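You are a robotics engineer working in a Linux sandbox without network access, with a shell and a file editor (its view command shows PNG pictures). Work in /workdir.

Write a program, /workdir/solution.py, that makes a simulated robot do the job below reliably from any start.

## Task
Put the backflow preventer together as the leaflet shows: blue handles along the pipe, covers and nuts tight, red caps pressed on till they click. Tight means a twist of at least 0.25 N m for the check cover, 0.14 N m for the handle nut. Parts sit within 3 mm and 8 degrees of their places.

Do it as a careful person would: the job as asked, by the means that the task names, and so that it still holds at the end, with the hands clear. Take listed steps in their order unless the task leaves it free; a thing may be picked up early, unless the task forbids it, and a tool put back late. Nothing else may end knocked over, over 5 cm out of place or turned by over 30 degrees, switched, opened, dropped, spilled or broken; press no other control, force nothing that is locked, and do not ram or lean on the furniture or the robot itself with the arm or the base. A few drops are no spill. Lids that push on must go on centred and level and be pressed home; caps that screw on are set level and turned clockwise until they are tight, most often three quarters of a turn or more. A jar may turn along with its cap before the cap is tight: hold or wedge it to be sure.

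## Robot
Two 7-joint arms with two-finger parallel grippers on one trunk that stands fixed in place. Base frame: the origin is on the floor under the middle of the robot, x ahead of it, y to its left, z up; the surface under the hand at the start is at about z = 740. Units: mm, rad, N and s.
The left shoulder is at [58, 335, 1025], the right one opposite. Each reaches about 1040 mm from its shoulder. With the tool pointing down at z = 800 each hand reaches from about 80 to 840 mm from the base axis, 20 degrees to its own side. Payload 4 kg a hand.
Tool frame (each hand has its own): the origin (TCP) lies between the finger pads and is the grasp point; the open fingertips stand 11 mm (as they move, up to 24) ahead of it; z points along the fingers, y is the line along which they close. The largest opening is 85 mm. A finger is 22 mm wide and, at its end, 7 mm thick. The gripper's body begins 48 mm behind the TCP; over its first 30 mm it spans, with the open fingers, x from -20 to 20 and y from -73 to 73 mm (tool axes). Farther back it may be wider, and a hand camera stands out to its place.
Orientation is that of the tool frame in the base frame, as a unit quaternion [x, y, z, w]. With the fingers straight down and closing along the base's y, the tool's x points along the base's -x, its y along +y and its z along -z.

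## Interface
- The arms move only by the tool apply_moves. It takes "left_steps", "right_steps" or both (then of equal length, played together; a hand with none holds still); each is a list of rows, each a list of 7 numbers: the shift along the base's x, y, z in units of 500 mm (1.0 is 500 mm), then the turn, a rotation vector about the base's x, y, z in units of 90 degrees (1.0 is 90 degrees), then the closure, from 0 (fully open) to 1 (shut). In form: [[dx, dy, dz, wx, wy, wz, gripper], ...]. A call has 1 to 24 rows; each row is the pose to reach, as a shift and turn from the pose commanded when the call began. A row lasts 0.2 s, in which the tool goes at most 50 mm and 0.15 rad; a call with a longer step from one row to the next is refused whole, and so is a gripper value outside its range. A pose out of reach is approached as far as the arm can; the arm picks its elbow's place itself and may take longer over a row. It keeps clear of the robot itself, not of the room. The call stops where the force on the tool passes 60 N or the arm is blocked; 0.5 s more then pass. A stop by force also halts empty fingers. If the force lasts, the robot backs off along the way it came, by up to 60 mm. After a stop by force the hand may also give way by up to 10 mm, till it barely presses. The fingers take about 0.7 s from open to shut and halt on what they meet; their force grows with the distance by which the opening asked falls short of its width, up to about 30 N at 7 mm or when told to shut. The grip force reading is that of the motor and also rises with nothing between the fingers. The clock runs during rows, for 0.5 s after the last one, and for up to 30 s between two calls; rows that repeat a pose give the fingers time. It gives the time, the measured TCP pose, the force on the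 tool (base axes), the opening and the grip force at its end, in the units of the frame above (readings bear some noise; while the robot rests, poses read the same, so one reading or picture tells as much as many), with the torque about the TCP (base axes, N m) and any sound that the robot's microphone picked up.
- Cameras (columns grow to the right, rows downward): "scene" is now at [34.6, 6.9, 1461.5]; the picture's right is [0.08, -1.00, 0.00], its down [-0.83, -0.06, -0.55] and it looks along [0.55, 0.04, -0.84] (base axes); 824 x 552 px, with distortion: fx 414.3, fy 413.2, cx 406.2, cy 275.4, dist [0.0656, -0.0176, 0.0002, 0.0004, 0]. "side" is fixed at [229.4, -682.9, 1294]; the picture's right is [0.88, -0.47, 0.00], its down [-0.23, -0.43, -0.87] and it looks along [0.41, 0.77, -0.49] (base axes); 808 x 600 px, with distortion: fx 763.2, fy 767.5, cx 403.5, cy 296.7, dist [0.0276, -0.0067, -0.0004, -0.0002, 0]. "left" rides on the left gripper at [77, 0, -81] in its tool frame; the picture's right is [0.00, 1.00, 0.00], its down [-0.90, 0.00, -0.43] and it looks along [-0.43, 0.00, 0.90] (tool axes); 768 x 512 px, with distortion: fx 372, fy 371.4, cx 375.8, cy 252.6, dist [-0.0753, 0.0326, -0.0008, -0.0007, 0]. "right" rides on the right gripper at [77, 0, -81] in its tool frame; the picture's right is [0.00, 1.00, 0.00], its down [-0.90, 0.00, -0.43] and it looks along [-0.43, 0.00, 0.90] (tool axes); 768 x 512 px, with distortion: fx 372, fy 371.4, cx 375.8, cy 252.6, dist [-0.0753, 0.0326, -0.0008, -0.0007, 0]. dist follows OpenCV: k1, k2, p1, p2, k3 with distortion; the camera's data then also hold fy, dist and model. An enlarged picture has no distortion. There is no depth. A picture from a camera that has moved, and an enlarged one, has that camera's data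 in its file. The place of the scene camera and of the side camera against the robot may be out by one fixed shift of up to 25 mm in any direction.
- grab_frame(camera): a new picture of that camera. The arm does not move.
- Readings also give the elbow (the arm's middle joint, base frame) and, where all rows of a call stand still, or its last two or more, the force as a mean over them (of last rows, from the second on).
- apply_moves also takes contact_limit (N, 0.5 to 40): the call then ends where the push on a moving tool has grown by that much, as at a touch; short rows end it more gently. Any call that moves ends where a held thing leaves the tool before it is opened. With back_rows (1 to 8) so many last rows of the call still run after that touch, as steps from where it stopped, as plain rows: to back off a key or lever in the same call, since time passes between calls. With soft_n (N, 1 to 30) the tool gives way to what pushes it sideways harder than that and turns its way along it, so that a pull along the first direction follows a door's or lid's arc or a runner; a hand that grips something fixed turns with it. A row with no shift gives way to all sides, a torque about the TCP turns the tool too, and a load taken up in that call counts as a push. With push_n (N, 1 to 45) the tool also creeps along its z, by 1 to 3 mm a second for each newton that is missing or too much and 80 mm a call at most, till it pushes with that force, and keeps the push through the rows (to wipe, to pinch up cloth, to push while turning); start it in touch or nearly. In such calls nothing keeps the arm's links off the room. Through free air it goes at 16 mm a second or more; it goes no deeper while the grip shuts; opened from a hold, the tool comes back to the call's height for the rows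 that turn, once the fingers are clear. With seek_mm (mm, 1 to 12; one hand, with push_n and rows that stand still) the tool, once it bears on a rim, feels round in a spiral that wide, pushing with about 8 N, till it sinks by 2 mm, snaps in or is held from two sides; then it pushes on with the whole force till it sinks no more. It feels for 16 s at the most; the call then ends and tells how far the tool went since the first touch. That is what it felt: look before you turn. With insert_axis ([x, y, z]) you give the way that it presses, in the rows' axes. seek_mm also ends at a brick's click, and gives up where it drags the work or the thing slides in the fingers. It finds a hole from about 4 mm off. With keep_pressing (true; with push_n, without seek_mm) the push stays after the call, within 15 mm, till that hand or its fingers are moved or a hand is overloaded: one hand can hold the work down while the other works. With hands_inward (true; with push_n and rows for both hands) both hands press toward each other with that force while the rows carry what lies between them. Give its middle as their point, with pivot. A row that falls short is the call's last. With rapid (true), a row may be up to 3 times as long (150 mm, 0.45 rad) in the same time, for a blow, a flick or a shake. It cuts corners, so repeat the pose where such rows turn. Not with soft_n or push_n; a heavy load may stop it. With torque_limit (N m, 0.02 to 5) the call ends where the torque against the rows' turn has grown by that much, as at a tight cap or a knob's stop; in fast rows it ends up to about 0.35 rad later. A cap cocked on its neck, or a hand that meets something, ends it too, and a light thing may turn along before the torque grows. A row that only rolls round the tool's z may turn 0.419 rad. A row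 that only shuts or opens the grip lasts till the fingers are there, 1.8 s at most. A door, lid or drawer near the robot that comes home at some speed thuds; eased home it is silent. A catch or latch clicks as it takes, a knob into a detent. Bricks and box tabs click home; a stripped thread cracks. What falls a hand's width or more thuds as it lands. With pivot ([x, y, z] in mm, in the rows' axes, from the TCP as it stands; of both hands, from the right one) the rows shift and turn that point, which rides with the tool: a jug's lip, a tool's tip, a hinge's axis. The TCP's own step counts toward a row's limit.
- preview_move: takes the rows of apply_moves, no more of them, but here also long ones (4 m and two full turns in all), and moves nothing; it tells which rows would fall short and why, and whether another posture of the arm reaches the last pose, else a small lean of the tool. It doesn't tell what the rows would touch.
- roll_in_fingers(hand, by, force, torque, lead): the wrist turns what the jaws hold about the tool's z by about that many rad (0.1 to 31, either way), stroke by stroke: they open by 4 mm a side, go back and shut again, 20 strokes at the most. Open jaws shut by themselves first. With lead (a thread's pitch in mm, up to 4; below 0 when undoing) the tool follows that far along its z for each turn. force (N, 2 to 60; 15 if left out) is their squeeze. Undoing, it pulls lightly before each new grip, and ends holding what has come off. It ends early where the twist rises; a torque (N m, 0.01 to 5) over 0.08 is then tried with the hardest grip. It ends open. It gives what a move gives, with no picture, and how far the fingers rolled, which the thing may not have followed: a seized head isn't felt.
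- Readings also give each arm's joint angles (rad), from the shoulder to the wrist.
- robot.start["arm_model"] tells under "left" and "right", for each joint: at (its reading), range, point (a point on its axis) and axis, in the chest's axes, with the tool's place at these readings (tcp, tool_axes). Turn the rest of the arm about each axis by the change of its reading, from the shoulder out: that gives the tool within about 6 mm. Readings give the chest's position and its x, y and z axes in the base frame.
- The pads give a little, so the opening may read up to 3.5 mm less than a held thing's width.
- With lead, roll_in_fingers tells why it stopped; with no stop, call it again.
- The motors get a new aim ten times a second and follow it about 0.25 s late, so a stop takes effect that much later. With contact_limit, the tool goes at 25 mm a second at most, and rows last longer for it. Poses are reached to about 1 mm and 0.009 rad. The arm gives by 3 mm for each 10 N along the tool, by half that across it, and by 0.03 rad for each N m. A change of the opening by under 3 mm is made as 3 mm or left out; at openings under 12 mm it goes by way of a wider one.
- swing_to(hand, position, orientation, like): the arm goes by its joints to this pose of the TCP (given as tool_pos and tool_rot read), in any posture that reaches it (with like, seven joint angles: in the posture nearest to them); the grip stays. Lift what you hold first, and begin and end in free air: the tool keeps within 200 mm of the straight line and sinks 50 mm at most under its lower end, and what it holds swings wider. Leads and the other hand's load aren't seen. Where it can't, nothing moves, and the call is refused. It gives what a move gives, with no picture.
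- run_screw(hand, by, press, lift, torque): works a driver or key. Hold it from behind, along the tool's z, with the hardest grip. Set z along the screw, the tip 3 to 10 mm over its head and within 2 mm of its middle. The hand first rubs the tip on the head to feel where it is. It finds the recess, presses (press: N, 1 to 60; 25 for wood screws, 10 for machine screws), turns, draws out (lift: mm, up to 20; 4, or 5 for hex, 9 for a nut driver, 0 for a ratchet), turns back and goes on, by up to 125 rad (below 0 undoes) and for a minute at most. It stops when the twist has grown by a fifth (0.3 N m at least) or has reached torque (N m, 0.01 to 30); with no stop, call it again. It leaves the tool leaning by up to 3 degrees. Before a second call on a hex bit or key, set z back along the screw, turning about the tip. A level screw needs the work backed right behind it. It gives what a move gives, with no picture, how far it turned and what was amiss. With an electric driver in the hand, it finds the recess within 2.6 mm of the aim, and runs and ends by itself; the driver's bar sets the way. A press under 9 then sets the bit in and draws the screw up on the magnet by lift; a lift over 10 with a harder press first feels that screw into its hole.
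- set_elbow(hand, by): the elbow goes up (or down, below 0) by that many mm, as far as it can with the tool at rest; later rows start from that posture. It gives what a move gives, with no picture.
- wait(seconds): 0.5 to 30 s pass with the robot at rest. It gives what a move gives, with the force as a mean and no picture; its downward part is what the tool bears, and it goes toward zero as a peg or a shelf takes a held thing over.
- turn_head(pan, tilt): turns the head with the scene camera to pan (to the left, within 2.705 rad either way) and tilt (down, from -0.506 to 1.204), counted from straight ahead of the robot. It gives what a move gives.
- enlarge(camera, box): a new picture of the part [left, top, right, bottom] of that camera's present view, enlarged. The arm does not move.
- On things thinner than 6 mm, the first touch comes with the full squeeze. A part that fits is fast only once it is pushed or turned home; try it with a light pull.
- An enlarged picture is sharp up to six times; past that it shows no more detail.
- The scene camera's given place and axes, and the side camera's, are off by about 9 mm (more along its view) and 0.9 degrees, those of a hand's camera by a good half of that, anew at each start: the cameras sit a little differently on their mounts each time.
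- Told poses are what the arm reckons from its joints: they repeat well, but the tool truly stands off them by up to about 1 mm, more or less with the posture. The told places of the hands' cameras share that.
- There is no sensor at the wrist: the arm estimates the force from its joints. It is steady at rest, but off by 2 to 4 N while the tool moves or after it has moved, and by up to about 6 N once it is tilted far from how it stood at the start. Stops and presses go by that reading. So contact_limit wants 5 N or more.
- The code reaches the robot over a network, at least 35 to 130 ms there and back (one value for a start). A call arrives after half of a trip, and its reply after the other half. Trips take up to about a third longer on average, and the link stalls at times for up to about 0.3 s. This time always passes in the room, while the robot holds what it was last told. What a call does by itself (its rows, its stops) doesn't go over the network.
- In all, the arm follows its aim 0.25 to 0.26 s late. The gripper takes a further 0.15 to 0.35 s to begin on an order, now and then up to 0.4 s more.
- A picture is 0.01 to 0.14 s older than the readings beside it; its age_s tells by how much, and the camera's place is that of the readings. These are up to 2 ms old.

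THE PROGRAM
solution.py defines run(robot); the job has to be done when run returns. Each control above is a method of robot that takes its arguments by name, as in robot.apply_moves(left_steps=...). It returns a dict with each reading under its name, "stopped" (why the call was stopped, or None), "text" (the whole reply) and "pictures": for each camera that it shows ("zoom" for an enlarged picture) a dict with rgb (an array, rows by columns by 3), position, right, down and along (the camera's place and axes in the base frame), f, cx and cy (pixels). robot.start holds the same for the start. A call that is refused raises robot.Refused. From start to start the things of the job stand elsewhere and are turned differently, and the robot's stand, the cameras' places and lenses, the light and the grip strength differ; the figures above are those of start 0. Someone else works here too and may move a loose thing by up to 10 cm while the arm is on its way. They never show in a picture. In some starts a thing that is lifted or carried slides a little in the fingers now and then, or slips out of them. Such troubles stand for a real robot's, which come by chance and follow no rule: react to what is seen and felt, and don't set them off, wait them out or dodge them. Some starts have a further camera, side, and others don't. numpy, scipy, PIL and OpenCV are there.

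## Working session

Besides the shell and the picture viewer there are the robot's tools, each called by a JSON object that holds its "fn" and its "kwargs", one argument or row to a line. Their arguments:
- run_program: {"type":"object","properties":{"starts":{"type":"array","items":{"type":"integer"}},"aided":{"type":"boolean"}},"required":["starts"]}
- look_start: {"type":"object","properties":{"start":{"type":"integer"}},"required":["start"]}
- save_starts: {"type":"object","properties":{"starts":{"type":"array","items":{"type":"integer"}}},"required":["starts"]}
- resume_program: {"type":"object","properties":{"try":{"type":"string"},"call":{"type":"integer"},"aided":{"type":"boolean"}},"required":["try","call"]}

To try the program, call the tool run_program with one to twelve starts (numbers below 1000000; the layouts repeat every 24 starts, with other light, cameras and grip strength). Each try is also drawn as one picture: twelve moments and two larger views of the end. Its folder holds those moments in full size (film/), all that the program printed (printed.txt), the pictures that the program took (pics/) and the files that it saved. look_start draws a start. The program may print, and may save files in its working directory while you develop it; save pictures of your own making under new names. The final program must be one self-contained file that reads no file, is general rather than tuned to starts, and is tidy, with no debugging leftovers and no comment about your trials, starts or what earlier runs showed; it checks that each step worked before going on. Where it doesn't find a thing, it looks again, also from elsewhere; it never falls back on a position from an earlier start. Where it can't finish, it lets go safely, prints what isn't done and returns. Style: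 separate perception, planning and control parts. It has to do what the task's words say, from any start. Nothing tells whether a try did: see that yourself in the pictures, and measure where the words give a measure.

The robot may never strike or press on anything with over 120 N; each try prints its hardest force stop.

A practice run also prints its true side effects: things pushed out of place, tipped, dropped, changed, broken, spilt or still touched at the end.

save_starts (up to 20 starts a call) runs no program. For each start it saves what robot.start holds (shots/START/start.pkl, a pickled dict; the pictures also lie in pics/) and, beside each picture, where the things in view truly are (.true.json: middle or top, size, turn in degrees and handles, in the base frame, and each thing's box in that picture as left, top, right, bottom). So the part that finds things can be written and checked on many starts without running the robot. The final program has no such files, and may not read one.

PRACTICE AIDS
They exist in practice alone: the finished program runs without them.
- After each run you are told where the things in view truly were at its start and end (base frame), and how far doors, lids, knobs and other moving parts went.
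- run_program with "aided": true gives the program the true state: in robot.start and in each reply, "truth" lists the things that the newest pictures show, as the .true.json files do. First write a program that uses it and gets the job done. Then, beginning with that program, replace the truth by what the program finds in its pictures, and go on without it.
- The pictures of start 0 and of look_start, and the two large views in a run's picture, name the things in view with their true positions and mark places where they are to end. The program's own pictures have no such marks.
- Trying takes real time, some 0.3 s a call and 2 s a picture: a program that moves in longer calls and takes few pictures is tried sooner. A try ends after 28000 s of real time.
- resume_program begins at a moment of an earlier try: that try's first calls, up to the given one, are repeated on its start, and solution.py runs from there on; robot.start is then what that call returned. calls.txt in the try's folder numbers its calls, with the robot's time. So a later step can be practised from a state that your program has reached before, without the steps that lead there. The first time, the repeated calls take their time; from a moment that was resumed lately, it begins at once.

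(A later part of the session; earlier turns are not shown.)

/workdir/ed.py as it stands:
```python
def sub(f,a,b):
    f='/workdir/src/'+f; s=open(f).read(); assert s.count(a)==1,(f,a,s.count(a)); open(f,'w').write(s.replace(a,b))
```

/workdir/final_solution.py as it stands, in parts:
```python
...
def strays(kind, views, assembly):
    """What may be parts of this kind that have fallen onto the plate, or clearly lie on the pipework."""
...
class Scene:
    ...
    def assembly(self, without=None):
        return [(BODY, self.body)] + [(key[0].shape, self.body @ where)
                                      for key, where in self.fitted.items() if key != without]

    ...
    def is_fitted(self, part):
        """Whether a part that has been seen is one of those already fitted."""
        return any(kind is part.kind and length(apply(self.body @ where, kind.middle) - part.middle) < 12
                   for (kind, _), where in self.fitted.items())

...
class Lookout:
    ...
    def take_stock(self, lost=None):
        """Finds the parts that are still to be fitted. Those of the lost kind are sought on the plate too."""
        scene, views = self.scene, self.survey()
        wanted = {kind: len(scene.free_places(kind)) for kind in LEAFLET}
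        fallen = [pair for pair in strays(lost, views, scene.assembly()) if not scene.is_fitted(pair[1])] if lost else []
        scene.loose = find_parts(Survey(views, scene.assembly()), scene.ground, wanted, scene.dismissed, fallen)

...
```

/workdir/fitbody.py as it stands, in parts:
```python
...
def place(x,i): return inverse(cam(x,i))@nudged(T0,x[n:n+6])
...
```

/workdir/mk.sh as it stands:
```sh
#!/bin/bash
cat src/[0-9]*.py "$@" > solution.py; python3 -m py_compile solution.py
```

```bash
cd /workdir && cat src/32_find.py src/34_measure.py
```

```text
# ======================================================================================
# Perception: maps of the table, and finding the body and the parts
# ======================================================================================

CELL, MAP_CORNER, MAP_SHAPE = 2.0, np.array([180.0, -680.0]), (420, 760)


def cells(points):
    """The map's row and column under each point."""
    index = np.clip(np.rint((points[..., :2] - MAP_CORNER) / CELL), 0, np.array(MAP_SHAPE) - 1).astype(np.intp)
    return index[..., 0], index[..., 1]


def cell_points(rows, columns, height):
    return np.stack([MAP_CORNER[0] + CELL * rows, MAP_CORNER[1] + CELL * columns, height + 0 * rows], -1)


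def disc(radius):
    return cv2.getStructuringElement(cv2.MORPH_ELLIPSE, (2 * round(radius / CELL) + 1,) * 2)


def map_to_picture(view, height):
    """The homography from the map, at this height, to the view's pixels."""
    plane = np.array([[0, CELL, MAP_CORNER[0]], [CELL, 0, MAP_CORNER[1]], [0, 0, height], [0, 0, 1]])
    return np.c_[np.diag([*view.focal, 1])[:, :2], [*view.centre, 1]] @ inverse(view.pose)[:3] @ plane


def from_above(view, image, height):
    """An image of the view laid onto the map, as if all in it were at this height."""
    return cv2.warpPerspective(image, map_to_picture(view, height), MAP_SHAPE[::-1],
                               flags=cv2.INTER_LINEAR | cv2.WARP_INVERSE_MAP)


class Survey:
    """Views of the table, with what is already known in them left out."""

    def __init__(self, views, known=()):
        self.views, self.known, self.clear = views, list(known), [view.clear_of(known) for view in views]

    def leave_out(self, solids):
        self.known += solids
        self.clear = [clear * view.clear_of(solids) for view, clear in zip(self.views, self.clear)]

    def confine(self, area):
        """Leaves out what does not stand against this area of the table."""
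        for view, clear in zip(self.views, self.clear):
            clear *= cv2.warpPerspective(np.uint8(area), map_to_picture(view, TABLE), tuple(map(int, view.size)))

    def showing(self, point, count):
        """The nearest views that show the point and what is round it."""
        around = point + 15 * np.array([X, Y, -X, -Y])
        views = [view for view, clear in zip(self.views, self.clear) if view.shows(around).all()
                 and clear[tuple(np.int32(view.project(around).T[::-1]))].any()]
        return sorted(views, key=lambda view: length(view.eye - point))[:count]

    def images(self, *names):
        return [clear * np.minimum(sum(likeness(name, *view.colours) for name in names), 1)
                for view, clear in zip(self.views, self.clear)]

    def laid(self, images, height):
        return np.array([from_above(view, image, height) for view, image in zip(self.views, images)])

    def agreed(self, images, height):
        """The mean of the images over the views that show each cell at this height."""
        return self.laid(images, height).sum(0) / (self.laid(self.clear, height).sum(0) + 0.3)


def stamp(heights, shape, where):
    """Raises a map of heights to a solid's upper faces."""
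    points = apply(where, shape.vertices)
    faces = shape.faces[shape.normals @ where[2, :3] > 0.01]
    tops, layer = points[faces, 2].max(1), np.zeros_like(heights)
    corners = np.rint((points[:, 1::-1] - MAP_CORNER[::-1]) / CELL).astype(np.int32)
    for k in np.argsort(tops):
        cv2.fillConvexPoly(layer, corners[faces[k]], float(tops[k]))
    np.maximum(heights, layer, out=heights)


@dataclass
class Ground:
    """The fixed things: the heights of table, boards and whatever is large; where the table is, and where bare."""
    heights: np.ndarray
    top: np.ndarray
    bare: np.ndarray


def hull(points):
    """The map of the convex hull of these (column, row) cells."""
    return cv2.fillConvexPoly(np.zeros(MAP_SHAPE, np.uint8), cv2.convexHull(np.int32(points)), 1) > 0


def opened(image, radius):
    """The map without what is narrower than a disc of this radius."""
    return cv2.morphologyEx(np.float32(image), cv2.MORPH_OPEN, disc(radius))


def closed(image, radius):
    """The map without the gaps that are narrower than a disc of this radius."""
    return cv2.morphologyEx(np.float32(image), cv2.MORPH_CLOSE, disc(radius))


def depth_in(area):
    """For each cell, how far it lies inside the area."""
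    return cv2.distanceTransform(np.uint8(area), cv2.DIST_L2, 5) * CELL


def map_ground(survey, body):
    """A cell is as high as the lowest point over it through which table, board or cloth was seen.
    What is taller than the cloth is the leaflet, which leans away from the robot."""
    table, plate = survey.images("table"), np.zeros(MAP_SHAPE, np.float32)
    stamp(plate, block((-172, -72, 0), (172, 72, 1)), body)
    green = opened(survey.agreed(table, TABLE) > 0.5, 8) > 0
    corners = np.argwhere(green)[:, ::-1]
    top, room = hull(corners), hull(np.vstack([corners, corners * (1, 0)]))
    wood = opened((survey.agreed(survey.images("wood"), BOARD) > 0.5) & top & (plate == 0), 8)
    patches, _ = ndimage.label(opened(closed(wood, 14), 36))
    boards = np.zeros(MAP_SHAPE, bool)
    for patch in np.flatnonzero(np.bincount(patches.ravel()) * CELL ** 2 > 8000)[1:]:
        boards |= hull(np.rint(cv2.boxPoints(cv2.minAreaRect(np.float32(np.argwhere(patches == patch)[:, ::-1])))))
    cloth = cv2.dilate(opened(survey.agreed(survey.images("cap"), CLOTH - 30) > 0.4, 15), disc(30)) > 0
    lowest = np.float32(np.select([boards | (plate > 0) | ~top, cloth], [TABLE, CLOTH], TALL))
    bare, beside = np.zeros(MAP_SHAPE, bool), cv2.dilate(np.uint8(green), disc(30)) & top
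    for view, seen in zip(survey.views, survey.laid(table, TABLE) * beside > 0.8):
        bare |= seen
        eye = (view.eye[1::-1] - MAP_CORNER[::-1]) / CELL
        for height in np.arange(TABLE, min(TALL, view.eye[2] - 50), 15):
            shrink = (view.eye[2] - height) / (view.eye[2] - TABLE)
            through = cv2.warpAffine(np.uint8(seen & green | boards), np.c_[shrink * np.eye(2), (1 - shrink) * eye],
                                     MAP_SHAPE[::-1]) > 0
            lowest[through] = np.minimum(lowest[through], height)
    lowest[bare] = TABLE
    large = np.minimum(lowest, cv2.dilate(opened(closed(lowest, 4), 40), disc(20)))
    ramp = 2 * CELL * np.arange(MAP_SHAPE[0])[:, None]
    large = np.where(large > CLOTH + 40, np.minimum.accumulate(large - ramp) + ramp, large)
    return Ground(np.float32(np.select([~room, boards], [TALL, BOARD], large)), top, bare & ~boards)


def find_body(survey, shape=BODY, mount_doubt=None):
    """Finds the plate by its colour, then fits the body's shape to it either way round."""
    plate = survey.agreed(survey.images("plate"), TABLE + 10)[::2, ::2]
    offsets = np.moveaxis(np.mgrid[-48:49, -48:49], 0, -1) * 2 * CELL
    guesses = []
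    for yaw in np.radians(np.arange(0, 180, 3)):
        along, across = np.abs(offsets @ level(yaw)[:2]), np.abs(offsets @ level(yaw + np.pi / 2)[:2])
        inside = (along < 160) & (across < 60)
        score = cv2.filter2D(plate, -1, np.float32(inside) * 2 - ((along < 176) & (across < 76)),
                             borderType=cv2.BORDER_CONSTANT)
        guesses.append((score.max(), yaw, np.unravel_index(score.argmax(), score.shape)))
    _, yaw, (row, column) = max(guesses)
    middle = cell_points(2 * row, 2 * column, TABLE)
    views = survey.showing(middle, 3)
    return max((fit_shape(shape, pose(middle, turn(a * UP)), views, [10, 10, 0.1, 1e-3, 1e-3, 0.08], [12, 8, 5, 3, 2],
                          stance=STANCE_ERROR if mount_doubt is None else 3.0, mount_doubt=mount_doubt)
                for a in (yaw, yaw + np.pi)), key=lambda fit: fit.match)


def colour_patches(kind, survey, area, floors):
    """The points of the area at which the views agree best on a patch of the part's colour and size.
    floors are the lowest and highest that it may stand on."""
    images, size = survey.images(kind.name), np.hypot(*kind.shape.vertices[:, :2].T).max()
    heights, scores = np.arange(floors[0] + min(size, kind.middle[2]), floors[1] + kind.middle[2], 5), []
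    for height in heights:
        colour = survey.agreed(images, height) ** 1.5
        scores.append(cv2.filter2D(colour - opened(colour, size + 4), -1, disc(size) / disc(size).sum()))
    best = np.max(scores, 0) * area
    while best.max() > 0.04:
        row, column = np.unravel_index(best.argmax(), MAP_SHAPE)
        yield cell_points(row, column, heights[np.argmax([score[row, column] for score in scores])])
        cv2.circle(best, (int(column), int(row)), round(1.4 * kind.radius / CELL), 0, -1)


SIGHT_LINES = sphere(np.radians(12))


@lru_cache(None)
def templates(kind):
    """The attitudes in which a part is sought; and, for each line of sight, points of its outline,
    their directions, and points of its surface, all about its middle."""
    axes = [axis for axis in sphere(np.radians(15)) if axis[2] > -1e-6 or not kind.two_way]
    spins = np.arange(0, kind.spin - 1e-6, np.radians(15)) if kind.spin else [0.0]
    attitudes = np.array([swing(UP, axis) @ turn(spin * UP) for axis in axes for spin in spins])
    shape, looks = kind.shape.at(-kind.middle), []
    for eye in SIGHT_LINES * 250:
        edge, share = shape.outline(eye, kind.radius / 250 / 12)
        chosen = np.linspace(0, len(edge), 64, False).astype(int)
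        looks.append((*shape.on_edges(edge[chosen], share[chosen]), shape.surface(eye, 24)))
    return (attitudes, *map(np.array, zip(*looks)))


def template_scores(kind, view, near, offsets, pixel):
    """How well the view bears out the part in each attitude, with its middle at each offset from near."""
    attitudes, *looks = templates(kind)
    distance = length(view.eye - near)
    frame = swing(view.pose[:3, 2], near - view.eye) @ view.pose[:3, :3]

    def flat(points):
        local = points @ frame
        return local[..., :2] * distance / (distance + local[..., 2:]) / pixel

    shifts = np.rint(flat(offsets)).astype(int)
    play = np.abs(shifts).max()
    half = play + int(1.15 * kind.radius / pixel) + 2
    grid = np.moveaxis(np.mgrid[-half:half + 1, -half:half + 1], 0, -1)
    where = view.project(near + grid * pixel @ frame[:, :2].T).astype(np.float32)
    depth = int(np.clip(np.log2(1.3 * pixel * view.scale(near)), 0, 3))
    patch = cv2.remap(view.layer(depth), where / 2 ** depth, None, cv2.INTER_LINEAR)
    slopes = np.gradient(patch, axis=(0, 1))
    tensor = ((slopes[0] + 1j * slopes[1]) ** 2).sum(2)
    channels = [abs(tensor) / (abs(tensor) + 120) * np.cos(np.angle(tensor) / 2 - k * np.pi / 8) ** 6 for k in range(8)]
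    channels.append(likeness(kind.name, *(cv2.remap(tint, where, None, cv2.INTER_LINEAR) for tint in view.colours)))
    shown = view.shows((near + grid * pixel @ frame[:, :2].T).reshape(-1, 3)).reshape(grid.shape[:2])
    windows = np.lib.stride_tricks.sliding_window_view(np.float32(np.where(shown, channels, 0.3)),
                                                       (2 * play + 1,) * 2, (1, 2))
    line = np.argmax((view.eye - near) @ attitudes @ SIGHT_LINES.T, 1)
    outline, along, surface = (look[line] @ attitudes.transpose(0, 2, 1) for look in looks)
    along = along @ frame
    channel = np.rint(np.arctan2(-along[..., 0], along[..., 1]) / (np.pi / 8)).astype(int) % 8
    total = 0
    for points, channel, weight in ((outline, channel, 1.0), (surface, np.full(surface.shape[:2], 8), 0.5)):
        index = np.rint(flat(points)).astype(int) + half - play
        total += weight * sum(windows[channel[:, k], index[:, k, 0], index[:, k, 1]]
                              for k in range(points.shape[1])) / points.shape[1]
    return total[:, shifts[:, 0] + play, shifts[:, 1] + play]


def standing_out(part, views):
    """How much more of the part's colour the views show inside its outline than just outside."""
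    gains = [0.0]
    for view in views:
        corners, rim = view.project(apply(part.pose, part.kind.shape.vertices)), 5 * view.scale(part.middle)
        low = np.int32(np.clip(corners.min(0) - rim, 0, view.size - 1))
        high = np.int32(np.clip(corners.max(0) + rim, low + 1, view.size))
        colour = likeness(part.kind.name, *(tint[low[1]:high[1], low[0]:high[0]] for tint in view.colours))
        outside = np.ones(colour.shape, np.uint8)
        for face in np.int32(np.rint(corners - low))[part.kind.shape.faces]:
            cv2.fillConvexPoly(outside, face, 0)
        away = cv2.distanceTransform(outside, cv2.DIST_L2, 3) / rim
        inner, outer = colour[away == 0], colour[(away > 0.25) & (away < 1)]
        if len(inner) and len(outer):
            gains.append(inner.mean() - outer.mean())
    return max(float(np.sum(gains)) / (len(views) + 0.3), 0.0)


def recognise(kind, views, near, within, hiders=()):
    """The pose, with its middle within so many mm of near, in which the part explains the views best."""
    pixel = max(kind.radius / 16, 0.7)
    steps = np.arange(-round(within / pixel), round(within / pixel) + 1) * pixel
    offsets = np.array(list(itertools.product(steps, steps, steps[::2])))
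    attitudes = templates(kind)[0]
    scores = sum(template_scores(kind, view, near, offsets, pixel) for view in views)
    lowest = (attitudes[:, 2] @ (kind.shape.vertices - kind.middle).T).min(1)
    scores[lowest[:, None] + offsets[:, 2] + near[2] < TABLE - 3] = 0
    best, axes = scores.max(1), attitudes[:, :, 2]
    chosen = [np.argmax(best * (axes[:, 2] > 0.999))]
    for _ in range(5):
        chosen.append(np.argmax(best))
        alike = axes @ axes[chosen[-1]]
        best = best * ((np.abs(alike) if kind.two_way else alike) < 0.93)
    finest = 2.5 / max(view.scale(near) for view in views)
    found = []
    for rank, k in enumerate(chosen):
        guess = pose(near + offsets[scores[k].argmax()], attitudes[k])
        lean = 0.15 if rank else 1e-3
        fit = fit_shape(kind.shape.at(-kind.middle), guess, views, [3, 3, 3, lean, lean, 0.15],
                        np.geomspace(2.5 * pixel, min(finest, pixel), 5), hiders)
        part = Part(kind, fit.pose @ pose(-kind.middle), fit.match)
        found.append(((fit.match - 0.15) * fit.outline ** 0.5 * (0.3 + standing_out(part, views))
                      * (1.0 if rank else 1.08), rank, part))
    return max(found)[2]


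def candidates(kind, survey, area, count, floors=(TABLE, TABLE + 21)):
    """What may be parts of this kind in an area of the map, each with its rating."""
    rated = []
    for point in itertools.islice(colour_patches(kind, survey, area, floors), count):
        views = survey.showing(point, 4)
        if views:
            part = recognise(kind, views, point, 10, survey.known[:1])
            rated.append((part.match * (0.3 + standing_out(part, views)), part))
    return rated


def strays(kind, views, assembly):
    """What may be parts of this kind that have fallen onto the plate, or clearly lie on the pipework."""
    body, area = assembly[0][1], np.zeros(MAP_SHAPE, np.float32)
    stamp(area, block((-166, -66, 0), (166, 66, 1)), body)
    alike = [solid for solid in assembly if solid[0] is kind.shape]
    on_top = candidates(kind, Survey(views, alike), area > 0, 5, (TABLE + 40, TABLE + 95))
    return (candidates(kind, Survey(views, [(FITTINGS, body), *assembly[1:]]), area > 0, 6)
            + [(rating, part) for rating, part in on_top if rating > 0.5])


def dismissals(part, dismissed):
    """How often a closer look has found no such part there."""
    return sum(old.kind is part.kind and length(old.middle - part.middle) < 15 for old in dismissed)


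def find_parts(survey, ground, wanted, dismissed, others=()):
    """The likeliest so many parts of each kind, among those in the survey and these other candidates.

    Kinds that are easily told come first and are then left out. A part comes later where a closer look
    has found none before."""
    def rank(rating, part):
        return -rating * 0.5 ** dismissals(part, dismissed)

    tall = (ground.heights > BOARD) & (cv2.dilate(ground.heights, disc(80)) > CLOTH + 40)
    survey.confine(cv2.erode(np.uint8(ground.top), disc(6)) & cv2.erode(np.uint8(~tall), disc(20)))
    area = cv2.erode(np.uint8(ground.top), disc(40), borderValue=0) & cv2.erode(np.uint8(~tall), disc(26))
    parts = []
    for kind in (COVER, HANDLE, POPPET, CAP, SEAT, GASKET, SPRING, NUT):
        rated = candidates(kind, survey, area, wanted[kind] and wanted[kind] + 6)
        chosen = []
        for rating, part in sorted(rated + [pair for pair in others if pair[1].kind is kind], key=lambda p: rank(*p)):
            part.rating = rating  #DEV
            if rating > 0.22 and all(length((other.middle - part.middle)[:2]) > 12 for other in chosen):
                chosen.append(part)
        find_parts.extra[kind] = chosen[wanted[kind]:]  #DEV
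        parts += chosen[:wanted[kind]]
        survey.leave_out([part.solid for part in chosen[:wanted[kind]]])
    return parts
find_parts.extra = {}  #DEV


# ======================================================================================
# Perception: measuring things from close by
# ======================================================================================

MOUNT_DOUBT = [4, 4, 8, 0.01, 0.01, 0.01]
RING_MATCH = 0.33                   # a pinched ring that fits worse than this is not where it should be


def fit_mount(views, body, hiders=()):
    """From wide and enlarged views in turn: the body's fit and the camera's seat on the hand."""
    for these, doubt, reaches in ((views[::2], [15, 15, 2, 0.003, 0.003, 0.1], [20, 14, 9, 5, 3, 2]),
                                  (views, [5, 5, 2, 0.002, 0.002, 0.1], [4, 2, 1, 0.6, 0.4])):
        fit = fit_shape(BODY, body, these, doubt, reaches, hiders, mount_doubt=MOUNT_DOUBT)
        body, mount = fit.pose, views[0].mount @ nudged(np.eye(4), np.array(fit.mount_error))
        for view in views:
            view.mount = mount
    return fit, mount


def refit_wire(spring, views, shift):
    """The spring fitted by its wire: from where it is thought to be, and if that fails from lying level there."""
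    def fit_from(guess):
        lever = -guess[:3, :3] @ SPRING.middle
        return fit_wire(guess, views, play_about(lever, np.eye(3), [2.5 * shift] * 3, [0.17 * shift] * 3))

    fit, axis = fit_from(spring.pose), spring.pose[:3, 2]
    middle = spring.middle - UP * min(abs(axis[2]) * SPRING.middle[2], spring.middle[2] - TABLE - 7.7)
    for by in np.radians([0, 30, -30, 60, -60, 90]) if shift > 1 else ():
        if fit.match < 0.45 or (by == 0 and 0.1 < abs(axis[2]) < 0.95):
            lying = spring_pose(middle, level(heading(axis) + by), spring.pose)
            fit = max(fit, fit_from(lying), key=lambda fit: fit.match)
    middle, axis = apply(fit.pose, SPRING.middle), fit.pose[:3, 2]
    axis = UP * np.sign(axis[2]) if length(axis[:2]) < 0.04 else axis
    return Part(SPRING, spring_pose(middle, axis, spring.pose), fit.match)


def refit_outline(part, views, hiders, shift):
    """The part fitted by its outline. One that stands straight is kept so; one close to a surface is put on it."""
    lean, reaches = 0.05 if part.tilt > 0.02 else 1e-3, [2, 1, 0.6, 0.4]
    fit = fit_shape(part.kind.shape, part.pose, views, [shift, shift, shift, lean, lean, 0.05], reaches, hiders)
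    found = Part(part.kind, fit.pose, fit.match)
    for surface, above in ((TABLE, 3), (BOARD, 2)):
        if surface - 5 < found.foot < surface + above:
            fit = fit_shape(part.kind.shape, shifted(found.pose, (surface - found.foot) * UP), views,
                            [shift, shift, 0.01, lean / 5, lean / 5, 0.05], reaches, hiders)
            return Part(part.kind, fit.pose, fit.match)
    return found


def refit(part, views, hiders=(), shift=1.5):
    """The part fitted anew, from a pose that is out by about this shift."""
    found = refit_outline(part, views, hiders, shift)
    if part.kind is not SPRING:
        return found
    by_wire = refit_wire(part, views, shift)
    return found if np.sin(found.tilt) < 0.02 and found.match > by_wire.match else by_wire


def find_near(kind, views, near, hiders):
    """The part that close-ups show near a point. It must stand out by its colour as well as fit their edges."""
    part = refit(recognise(kind, views, near, 13, hiders), views, hiders)
    part.match *= rise(standing_out(part, views), 0.02, 0.14)
    return part


def convincing(part):
    """Whether a fit is good enough to act on."""
    return part.match > (0.5 if part.kind is NUT else 0.36)


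def refit_body(body, views, hiders):
    """The body fitted to views from one place: from where it was, and if that fits badly from round there too."""
    best = fit_shape(BODY, body, views, [2, 2, 1, 0.002, 0.002, 0.01],
                     [2, 1, 0.6, 0.4] if len(views) > 1 else [5, 3, 1.5, 0.8], hiders, stance=0)
    for shift in (0 * X, X, -X, Y, -Y):
        if best.match < 0.5:
            rough = fit_shape(BODY, shifted(body, 6 * shift), views[:1], [6, 6, 0.5, 0.002, 0.002, 0.04],
                              [10, 6, 3, 1.5], hiders, stance=0)
            fit = fit_shape(BODY, rough.pose, views, [2, 2, 1, 0.002, 0.002, 0.01], [2, 1, 0.6, 0.4], hiders, stance=0)
            best = max(best, fit, key=lambda fit: fit.match)
    return best


def fit_load(load, hold, view, play=1.0):
    """A held part's pose in the tool's frame. The pads centre it; it may have slid or pivoted between them."""
    guess = view.tool @ load.pose
    lever = guess[:3, 3] - apply(view.tool, (fingertip(hold.width) - 4) * UP)
    shifts, turns = ((1.5,) * 3, (0.06,) * 3) if hold is WALL_PINCH else ((play, 0.3, play), (0.01, 0.03 * play, 0.02))
    moves = play_about(lever, view.tool[:3, :3].T, shifts, turns)
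    if load.kind is SPRING:
        fit = fit_wire(guess, [view], moves)
    else:
        fit = fit_shape(load.kind.shape, guess, [view], moves.T @ moves, np.geomspace(2.5 * play, 0.3, 5), stance=0)
    return Part(load.kind, inverse(view.tool) @ fit.pose, fit.match)


def colour_share(part, views, hiders):
    """How much of the part's surface in sight has the colour that it should have."""
    samples = []
    for view in views:
        points = apply(part.pose, part.kind.shape.surface(apply(inverse(part.pose), view.eye), 400))
        columns, rows = np.int32(view.project(points[view.shows(points, hiders)])).T
        samples += list(likeness(part.kind.name, *(tint[rows, columns] for tint in view.colours)))
    return float(np.sum(samples)) / max(len(samples), 10)


def fit_at_place(kind, where, views, hiders):
    """The best fit of a part that should be at about this pose, turned anyhow if it is screwed on.
    The edges of an empty place may fit too, so the match counts only with the right colour."""
    spins = np.radians([0, 15, 30, 45] if kind.tight else [0])
    fit = max((fit_shape(kind.shape, where @ pose(rot=turn(spin * UP)), views, [0.6, 0.6, 2.5, 0.03, 0.03, 0.12],
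                         [2.5, 1.5, 0.8, 0.4], hiders) for spin in spins), key=lambda fit: fit.match)
    share, enough = colour_share(Part(kind, fit.pose), views, hiders), 0.4 if kind in (GASKET, COVER, NUT) else 0.18
    return Part(kind, fit.pose, fit.match * rise(share, enough / 2, enough))


def offsets(part, body, place):
    """How far a part is off its place: sideways, upward, and in angle."""
    local = Part(part.kind, inverse(body) @ part.pose)
    local = local.flipped() if part.kind.two_way and local.tilt > np.pi / 2 else local
    askew = abs(wrap(heading(local.pose[:3, 0]), np.pi)) if part.kind is HANDLE else 0
    return length(local.middle[:2] - place), local.pose[2, 3] - part.kind.home, max(local.tilt, askew)


def blocks(part, body, place):
    """Whether a part is in the way at one of its places."""
    return length(part.middle - apply(body, (*place, part.kind.entry))) < 36


def sits_home(part, body, place):
    aside, above, angle = offsets(part, body, place)
    sideways, upward = (3, 4) if part.kind is SPRING else (2.5, 2.8)
    return convincing(part) and aside < sideways and abs(above) < upward and angle < 0.125


def is_started(part, body, place):
    """Whether a part sits so that pressing or turning will bring it home."""
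    aside, above, angle = offsets(part, body, place)
    if part.kind is GASKET:
        return aside < 13 and above < 22 and angle < 0.8
    return (part.kind is CAP or part.kind.tight) and aside < 3 and above < 11 and angle < 0.17
```

```bash
cd /workdir && python3 - <<'EOF'
from ed import sub
sub('62_look.py', '''        fallen = [pair for pair in strays(lost, views, scene.assembly()) if not scene.is_fitted(pair[1])] if lost else []
''', '''        fallen = strays(lost, views, scene.assembly()) if lost else []
        fallen = [(rating, part) for rating, part in fallen if not scene.is_fitted(part)]
''')
EOF
cat > src/10_a_header.py <<'EOF'
"""Puts the backflow preventer together in the leaflet's order: caps, seats, poppets, springs, gaskets, covers,
handles, nuts.

Perception  The hands' cameras survey the table. The body and the parts are found by their colours and measured by
            fitting their shapes to close-ups; the cameras' mounts are calibrated on the body.
Planning    A height map and a model of the arms' reach give the routes, the viewpoints, the grips, and the spots
            where a part that lies badly is set down to be taken anew.
Control     Each part is looked at before it is taken, in the hand, and at its place. Caps are pressed till they
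            click, covers and nuts are turned to a torque. After a setback the hands are cleared, the table is
            surveyed again if need be, and the earliest step that is not done is taken up.
"""
EOF
ls src; python3 final.py; head -30 final_solution.py; cat src/40_arm.py; grep -n -i -E "trial|earlier run|start [0-9]|debug|todo" final_solution.py
```

```text
00_dev.py
10_a_header.py
10_geometry.py
20_parts.py
30_vision.py
32_find.py
34_measure.py
40_arm.py
42_plan.py
60_hand.py
62_look.py
64_handle.py
66_job.py
2337 lines
"""Puts the backflow preventer together in the leaflet's order: caps, seats, poppets, springs, gaskets, covers,
handles, nuts.

Perception  The hands' cameras survey the table. The body and the parts are found by their colours and measured by
            fitting their shapes to close-ups; the cameras' mounts are calibrated on the body.
Planning    A height map and a model of the arms' reach give the routes, the viewpoints, the grips, and the spots
            where a part that lies badly is set down to be taken anew.
Control     Each part is looked at before it is taken, in the hand, and at its place. Caps are pressed till they
            click, covers and nuts are turned to a torque. After a setback the hands are cleared, the table is
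            surveyed again if need be, and the earliest step that is not done is taken up.
"""
import contextlib
import itertools
import re
from dataclasses import dataclass
from functools import cached_property, lru_cache

import cv2
import numpy as np
from scipy import ndimage
from scipy.spatial.transform import Rotation

# ======================================================================================
# Geometry. Lengths are in mm, angles in rad; a pose is a 4 x 4 matrix.
# ======================================================================================

X, Y, UP = np.eye(3)


def unit(v):


# ======================================================================================
# Planning: what an arm can reach, and by which way
# ======================================================================================

DOWN = np.diag([-1.0, 1.0, -1.0])
TRUNK = 260.0                       # a wrist keeps this far from the robot's middle


def tool_rot(yaw, lean=(0, 0, 0)):
    """The tool turned by yaw from its resting orientation, then leant by a horizontal rotation vector."""
    return turn(lean) @ turn(yaw * UP) @ DOWN


def yaw_and_lean(rot):
    lean = rotvec_of(swing(-UP, rot[:, 2])) if rot[2, 2] > -1 + 1e-10 else np.zeros(3)
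    return heading((turn(-lean) @ rot @ DOWN)[:, 0]), lean


def righted(tool, most):
    """The tool's pose with no more than this lean."""
    yaw, lean = yaw_and_lean(tool[:3, :3])
    return pose(tool[:3, 3], tool_rot(yaw, unit(lean) * min(length(lean), most)))


def between(start, goal, step, turn_step, laps=0):
    """Poses along the straight line from start to goal, which turn the short way round and so many laps more."""
    (yaw0, lean0), (yaw1, lean1) = yaw_and_lean(start[:3, :3]), yaw_and_lean(goal[:3, :3])
    shift, by = goal[:3, 3] - start[:3, 3], wrap(yaw1 - yaw0) + 2 * np.pi * laps
    count = int(np.ceil(max(length(shift) / step, np.hypot(by, length(lean1 - lean0)) / turn_step, 1)))
    return [pose(start[:3, 3] + shift * t, tool_rot(yaw0 + by * t, lean0 + (lean1 - lean0) * t))
            for t in np.arange(1, count + 1) / count]


class Reach:
    """A shoulder-elbow-wrist model of one arm, with the elbow up."""

    def __init__(self, model, chest):
        point = np.array(model["point"])
        self.shoulder = point[1] + chest
        self.upper, self.fore = length(point[3] - point[1]), length(point[5] - point[3])
        self.hand = length(model["tcp"] - point[5])
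        self.roll_sign = -np.sign(np.dot(model["axis"][6], np.array(model["tool_axes"])[2]))
        self.bend_limit = model["range"][5][1]
        self.missed = []

    def wrist(self, tool):
        return tool[:3, 3] - self.hand * tool[:3, 2]

    def azimuth(self, point):
        return heading(point - self.shoulder)

    def elbow(self, tool):
        line = self.wrist(tool) - self.shoulder
        span, along = length(line), unit(line)
        near = min((span ** 2 + self.upper ** 2 - self.fore ** 2) / (2 * span), self.upper)
        return self.shoulder + near * along + np.sqrt(self.upper ** 2 - near ** 2) * unit(UP - along[2] * along)

    def ring(self, tool):
        """The wrist's level distance from the shoulder, and the least and most that it may be at that height."""
        line = self.wrist(tool) - self.shoulder
        least = max(280 ** 2 - line[2] ** 2, self.fore ** 2 - (self.upper - line[2]) ** 2, 150 ** 2) ** 0.5
        return length(line[:2]), least, max((self.upper + self.fore - 12) ** 2 - line[2] ** 2, 0) ** 0.5

    def spare(self, tool):
        """How far, in mm, the pose is from being out of reach; below zero if it is."""
        out, least, most = self.ring(tool)
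        bend = angle_between(self.wrist(tool) - self.elbow(tool), tool[:3, 2])
        return min(most - out, out - least, (self.bend_limit - 0.08 - bend) * 200, length(self.wrist(tool)[:2]) - TRUNK)

    def strain(self, *tools):
        """A cost for working in these poses. It grows near the arm's limits, the sooner the more the tool leans,
        with a wrist bent backward, and near poses that the arm has failed to reach."""
        spare = min(self.spare(tool) for tool in tools)
        twist = abs(self.twist(tools[0])) if spare > 0 else np.inf
        if twist > 2.9:
            return np.inf
        return (0.3 * max(25 - spare, 0) + 0.5 * twist + 14 * max(twist - 2.4 + 1.2 * (1 + tools[0][2, 2]), 0)
                + 40 * max(-0.1 - np.dot(*self.hinge(tools[0])), 0)
                + sum(40 for other in self.missed if apart(other, tools[0]) < 80))

    def pulled_in(self, tool):
        """The nearest pose at this height that the arm reaches with ease."""
        out, least, most = self.ring(tool)
        return shifted(tool, (np.clip(out, least + 20, most - 6) - out) * level(self.azimuth(self.wrist(tool))))

    def hinge(self, tool):
        """The wrist's axis of bending, as long as the sine of the bend; and that axis with the hand hanging down."""
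        return (np.cross(tool[:3, 2], unit(self.wrist(tool) - self.elbow(tool))),
                np.cross(level(self.azimuth(self.wrist(tool))), UP))

    def twist(self, tool):
        """The last joint's angle: zero with the camera on the far side, growing with yaw."""
        hinge, across = self.hinge(tool)
        hinge = hinge * np.sign(hinge @ across) + 0.1 * across
        return -float(np.arctan2(hinge @ tool[:3, 0], hinge @ tool[:3, 1]))

    def laps(self, start, goal, twist):
        """The whole turns to add to the short way from start to goal, for the last joint to stay in its range."""
        twist += wrap(self.twist(start) - twist)
        twist += (wrap(yaw_and_lean(goal[:3, :3])[0] - yaw_and_lean(start[:3, :3])[0])
                  - wrap(self.azimuth(self.wrist(goal)) - self.azimuth(self.wrist(start))))
        return round((self.twist(goal) - twist) / (2 * np.pi))
```

```bash
cd /workdir && cat src/30_vision.py; cat devrun.py; cat brief.sh
```

```text
# ======================================================================================
# Perception: pictures, and fitting shapes to their edges
# ======================================================================================

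CAMERA_PITCH = np.radians(25.5)
CAMERA_MOUNT = pose((77, 0, -81), turn(-CAMERA_PITCH * Y) @ turn(np.pi / 2 * UP))
STANCE_ERROR = 0.35
GLINT = 0.6 * UP                    # from the middle of a wire to the light on it


def tints(rgb):
    """For each pixel the logarithms of red over green, of blue over green, and of the brightness."""
    red, green, blue = cv2.split(cv2.log(cv2.GaussianBlur(np.float32(rgb), (0, 0), 0.8) + 6))
    return red - green, blue - green, (red + green + blue) / 3


def table_tint(rgb):
    """The commonest green in a picture, which tells the camera's colour cast."""
    samples, tint = np.dstack(tints(rgb)[:2])[::4, ::4].reshape(-1, 2), np.array([-0.15, -0.17])
    for width in (0.12, 0.1, 0.07, 0.05, 0.04, 0.04):
        tint = np.average(samples, 0, np.exp(-0.5 * ((samples - tint) ** 2).sum(1) / width ** 2) + 1e-12)
    return tint


def likeness(name, red, blue, light):
    """How much each pixel has the colour of this thing, from its tints against the table's."""
    if name == "table":
        return rise(np.hypot(red - 0.02, blue + 0.015), 0.13, 0.08)
    if name == "wood":
        return rise(red - 0.3 * blue, 0.1, 0.15) * rise(red, 0.62, 0.52) * rise(blue, 0.06, 0.0)
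    if name == "plate":
        return rise(np.hypot(red - 0.04, blue - 0.22), 0.15, 0.09) * rise(light, 0.1, -0.1)
    if name == "cap":
        return rise(red + 0.8 * blue, 0.45, 0.75)
    if name == "handle":
        return rise(blue - red, 0.3, 0.55)
    if name == "poppet":
        return rise(-blue - 1.6 * red, -0.15, 0.1) * rise(-blue, 0.25, 0.45)
    if name == "cover":
        return rise(red - blue, 0.7, 0.95) * rise(-blue - 1.6 * red, 0.05, -0.15) * rise(red + 0.8 * blue, 0.5, 0.3)
    grey = rise(blue + 0.75 * red, 0.0, 0.18) * rise(red, 0.04, 0.1) * rise(red, 0.55, 0.4)
    if name == "gasket":
        return grey * rise(light, -0.3, -0.6)
    if name == "seat":
        return grey * rise(blue, -0.15, -0.05) * rise(light, -0.7, -0.3)
    return grey * rise(blue, -0.3, -0.05)


class View:
    """A hand camera's picture without distortion, and where it was taken from."""

    def __init__(self, picture, tool, mount, tint, opening):
        self.focal = np.array([picture["f"], picture.get("fy", picture["f"])], float)
        self.centre = np.array([picture["cx"], picture["cy"]], float)
        self.rgb = np.asarray(picture["rgb"])
        if picture.get("dist") is not None:
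            matrix = np.array([[self.focal[0], 0, self.centre[0]], [0, self.focal[1], self.centre[1]], [0, 0, 1]])
            self.rgb = cv2.undistort(self.rgb, matrix, np.array(picture["dist"], float))
        self.size = np.array(self.rgb.shape[1::-1])
        self.tool, self.mount, self.tint, self.fingers = tool, mount, tint, fingers_shape(opening)
        self.layers = []

    @property
    def pose(self):
        return self.tool @ self.mount

    @property
    def eye(self):
        return self.pose[:3, 3]

    @cached_property
    def colours(self):
        """The picture's tints against the table's. Warm colours that are overexposed get their red back."""
        red, blue, light = tints(self.rgb)
        red, blue = red - np.float32(self.tint[0]), blue - np.float32(self.tint[1])
        red[(self.rgb[..., 0] > 250) & (blue < -0.08) & (red < 0.3)] = 0.3
        table = np.hypot(red, blue) < 0.06
        return red, blue, light - (np.median(light[table]) if table.mean() > 0.05 else np.median(light) - 0.15)

    def clear_of(self, solids=()):
        """1 where the picture shows neither the fingers nor one of these solids, else 0."""
        mask = np.ones(self.rgb.shape[:2], np.uint8)
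        for shape, where in [(self.fingers, self.tool), *solids]:
            corners = np.clip(self.project(apply(where, shape.vertices)), -2e4, 2e4).round().astype(np.int32)
            for face in corners[shape.faces[shape.facing(apply(inverse(where), self.eye))]]:
                cv2.fillConvexPoly(mask, face, 0)
        return cv2.erode(mask, np.ones((5, 5)), borderValue=0).astype(np.float32)

    def pixels(self, local):
        return local[..., :2] / np.maximum(local[..., 2:], 1.0) * self.focal + self.centre

    def project(self, points):
        return self.pixels(apply(inverse(self.pose), points))

    def scale(self, point):
        """Pixels for each mm at this point."""
        return self.focal[0] / max(apply(inverse(self.pose), point)[2], 20.0)

    def shows(self, points, hiders=()):
        """Which of the points are in the picture, and neither behind the fingers nor behind these solids."""
        pixels = self.project(points)
        shown = (pixels > 4).all(1) & (pixels < self.size - 5).all(1)
        for shape, where in [(self.fingers, self.tool), *hiders]:
            shown &= ~shape.hides(apply(inverse(where), self.eye), apply(inverse(where), points))
        return shown

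    def layer(self, depth):
        """The smoothed picture, halved so many times."""
        while len(self.layers) <= depth:
            self.layers.append(cv2.pyrDown(self.layers[-1]) if self.layers
                               else cv2.GaussianBlur(self.rgb.astype(np.float32), (0, 0), 0.8))
        return self.layers[depth]

    def glints(self, point):
        """How much brighter and redder each pixel is than its surroundings, on the scale of a wire at this point."""
        red, _, light = self.colours
        image = np.float32(light + 4 * np.minimum(red, 0.2))
        fine, coarse = (cv2.GaussianBlur(image, (0, 0), width * self.scale(point)) for width in (0.4, 1.4))
        return np.tanh((fine - coarse) / 0.15) * self.clear_of()

    def edges_across(self, pixels, normals, reach):
        """The strongest edges that cross short lines: their offsets in pixels, weights and pixel size."""
        depth = int(np.clip(np.ceil(np.log2(reach / 9)), 0, 3))
        steps = np.arange(-np.ceil(reach / 2 ** depth) - 2, np.ceil(reach / 2 ** depth) + 3)
        line = pixels[:, None] / 2 ** depth + steps[:, None] * normals[:, None]
        profile = 0
        for aside in (-2, 0, 2):
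            where = (line + aside * normals[:, None, ::-1] * (1, -1)).astype(np.float32)
            profile += cv2.remap(self.layer(depth), where, None, cv2.INTER_LINEAR, borderMode=cv2.BORDER_REPLICATE) / 3
        slope = np.linalg.norm(profile[:, 2:] - profile[:, :-2], axis=2) / 2
        a, b, c = slope[:, :-2], slope[:, 1:-1], slope[:, 2:]
        strength = np.where((b > a) & (b >= c), b, 0)
        offset = steps[2:-2] + np.clip(0.5 * (a - c) / np.minimum(a - 2 * b + c, -1e-6), -0.5, 0.5)
        best = np.argsort(-strength, 1)[:, :4]
        strength = np.take_along_axis(strength, best, 1) ** 2
        return np.take_along_axis(offset, best, 1) * 2 ** depth, strength / (strength + 30), 2 ** depth


def play_about(lever, axes, shifts, turns):
    """Rows of shift and turn for a pose that may slide along these axes, and turn round them with this lever."""
    return np.array([np.r_[size * axis, 0, 0, 0] for size, axis in zip(shifts, axes)]
                    + [size * np.r_[np.cross(axis, lever), axis] for size, axis in zip(turns, axes)])


@dataclass
class Fit:
    pose: np.ndarray
    match: float = 0.0              # the share of the outline that lies on edges in the pictures
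    outline: float = 0.0            # how many points of outline were looked at
    mount_error: tuple = (0.0,) * 6


def edge_evidence(shape, where, view, camera, reach, hiders):
    """For points on the shape's outline: how its shift and turn, and the camera's, move each across
    its edge, and the picture's edges near it. All are in pixels of the layer that was searched."""
    eye, scale = camera[:3, 3], view.scale(where[:3, 3])
    spacing = max(5.0, 0.6 * reach * scale) / view.focal[0]
    local, along = shape.on_edges(*shape.outline(apply(inverse(where), eye), spacing))
    points, along = apply(where, local), along @ where[:3, :3].T
    keep = view.shows(points, hiders)
    if keep.sum() < 4:
        return None
    points, seen, along = points[keep], apply(inverse(camera), points[keep]), along[keep] @ camera[:3, :3]
    pixels = view.pixels(seen)
    normals = unit(view.pixels(seen + 0.01 * along) - pixels)[:, ::-1] * (1, -1)
    offsets, weights, size = view.edges_across(pixels, normals, max(reach * scale, 3.0))
    pull = np.c_[normals * view.focal, -(normals * (pixels - view.centre)).sum(1)] / seen[:, 2:] / size
    outer = pull @ camera[:3, :3].T
    return (np.c_[outer, np.cross(points - where[:3, 3], outer)], -np.c_[pull, np.cross(seen, pull)],
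            offsets / size, weights)


def fit_shape(shape, guess, views, doubt, reaches, hiders=(), stance=STANCE_ERROR, mount_doubt=None):
    """Moves the shape till its edges lie on the pictures' edges.

    doubt is how far the guess may be out (six standard deviations, or their covariance); reaches are the
    distances at which edges are sought, pass by pass. The tool may stand off each told pose by stance.
    With mount_doubt, the camera's seat on the hand is fitted too."""
    stations = [tuple(view.tool[:3, 3]) for view in views]
    slots = [12 + 3 * list(dict.fromkeys(stations)).index(station) for station in stations]
    spread = np.full(max(slots) + 3, max(stance, 1e-6))
    spread[6:12] = 1e-6 if mount_doubt is None else mount_doubt
    prior = np.diag(spread ** -2.0)
    prior[:6, :6] = np.linalg.inv(doubt if np.ndim(doubt) == 2 else np.diag(np.square(doubt)))
    state, match = np.zeros(len(spread)), 0.0
    for reach in reaches:
        rows = []
        for view, slot in zip(views, slots):
            camera = shifted(view.pose, state[slot:slot + 3]) @ nudged(np.eye(4), state[6:12])
            evidence = edge_evidence(shape, nudged(guess, state[:6]), view, camera, reach, hiders)
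            if evidence:
                slope = np.zeros((len(evidence[0]), len(state)))
                slope[:, :6], slope[:, 6:12], slope[:, slot:slot + 3] = *evidence[:2], -evidence[0][:, :3]
                rows.append((slope, *evidence[2:]))
        if not rows:
            return Fit(guess)
        slope, offsets, weights = map(np.concatenate, zip(*rows))
        step = np.zeros(len(state))
        for width in np.geomspace(max(np.abs(offsets).max() / 2, 1.0), 1.0, 7):
            share = weights * np.exp(-0.5 * ((offsets - (slope @ step)[:, None]) / width) ** 2)
            total = share.sum(1)
            trust = total / (total + 0.15) / (2 * width) ** 2
            step = np.linalg.solve(slope.T @ (slope * trust[:, None]) + prior,
                                   slope.T @ (trust * (share * offsets).sum(1) / (total + 1e-9)) - prior @ state)
        state, match = state + step, float(share.max(1).mean())
    return Fit(nudged(guess, state[:6]), match, len(offsets), state[6:12])


def spring_pose(middle, axis, like):
    """The spring's pose with this middle and axis that is turned least from another."""
    return pose(middle, swing(like[:3, 2], axis) @ like[:3, :3]) @ pose(-SPRING.middle)


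def fit_wire(guess, views, moves):
    """Moves the spring till its wire runs along the pictures' glints; the shiny wire shows no true outline.

    The rows of moves are the shifts and turns by which the guess may be out. The best of many random poses
    are kept and scattered anew, ever less widely."""
    chance, wire, middle = np.random.default_rng(0), wire_points(np.linspace(-4, 4, 75)), apply(guess, SPRING.middle)
    glints, best = [view.glints(middle) for view in views], np.zeros((1, len(moves) + 2))
    for scatter in np.r_[1, np.geomspace(0.4, 0.02, 13)]:
        states = best[chance.integers(len(best), size=3000)]
        states += scatter * chance.normal(size=states.shape) * chance.random((len(states), 1)) ** 0.5
        steps, spin, screw = states[:, 2:] @ moves, 3 * states[:, :1], 2 * states[:, 1:2]
        rots = Rotation.from_rotvec(steps[:, 3:]).as_matrix() @ guess[:3, :3]
        origins = guess[:3, 3] + steps[:, :3] + rots[:, :, 2] * (SPRING.middle[2] + screw * 4.95 / (2 * np.pi))
        rots = rots @ Rotation.from_rotvec((spin + screw) * UP).as_matrix()
        points = wire @ rots.transpose(0, 2, 1) + origins[:, None] + GLINT
        scores = np.mean([cv2.remap(image, np.float32(view.project(points)), None, cv2.INTER_LINEAR).mean(1)
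                          for view, image in zip(views, glints)], 0)
        order = np.argsort(0.008 * np.square(states[:, 1:]).sum(1) - scores)
        best = states[order[:150]]
    return Fit(spring_pose(origins[order[0]], rots[order[0], :, 2], guess), 1.25 * float(scores[order[0]]))
def run(robot):
    try: Job(robot).run()
    except Exception: import traceback; say(traceback.format_exc()); print("EXC")
    finally: save()
#!/bin/bash
# one line a part
grep "=====\|lowered\|eased\|rolled [0-9]\|at place\|SETBACK\|pressed\|cap top\|^plan\|Traceback\|Error" runs/$1/say.txt | grep -v "^  \." | sed 's/=====/\n=/; s/lowered short/ls/; s/at place [a-z]*/@/; s/match//; s/ yaw [-0-9]*//; s/^plan (0, [^)]*) w [0-9.]* cost [0-9.]* lean 0 -> ([^)]*) cost [0-9.]* drop 0.0 lean 0//; s/rolled/r/; s/height/h/; s/  */ /g' | tr '\n' ' ' | sed 's/ = /\n/g' | cut -c1-${2:-400}; echo
```

```bash
cd /workdir && cp -r src src_043 && ./mk.sh devrun.py && python3 -m pyflakes final_solution.py 2>/dev/null | head; df -h . | tail -1; du -sh runs
```

```text
/dev/vda        252G  7.7G   74G  10% /
6.0G	runs
```

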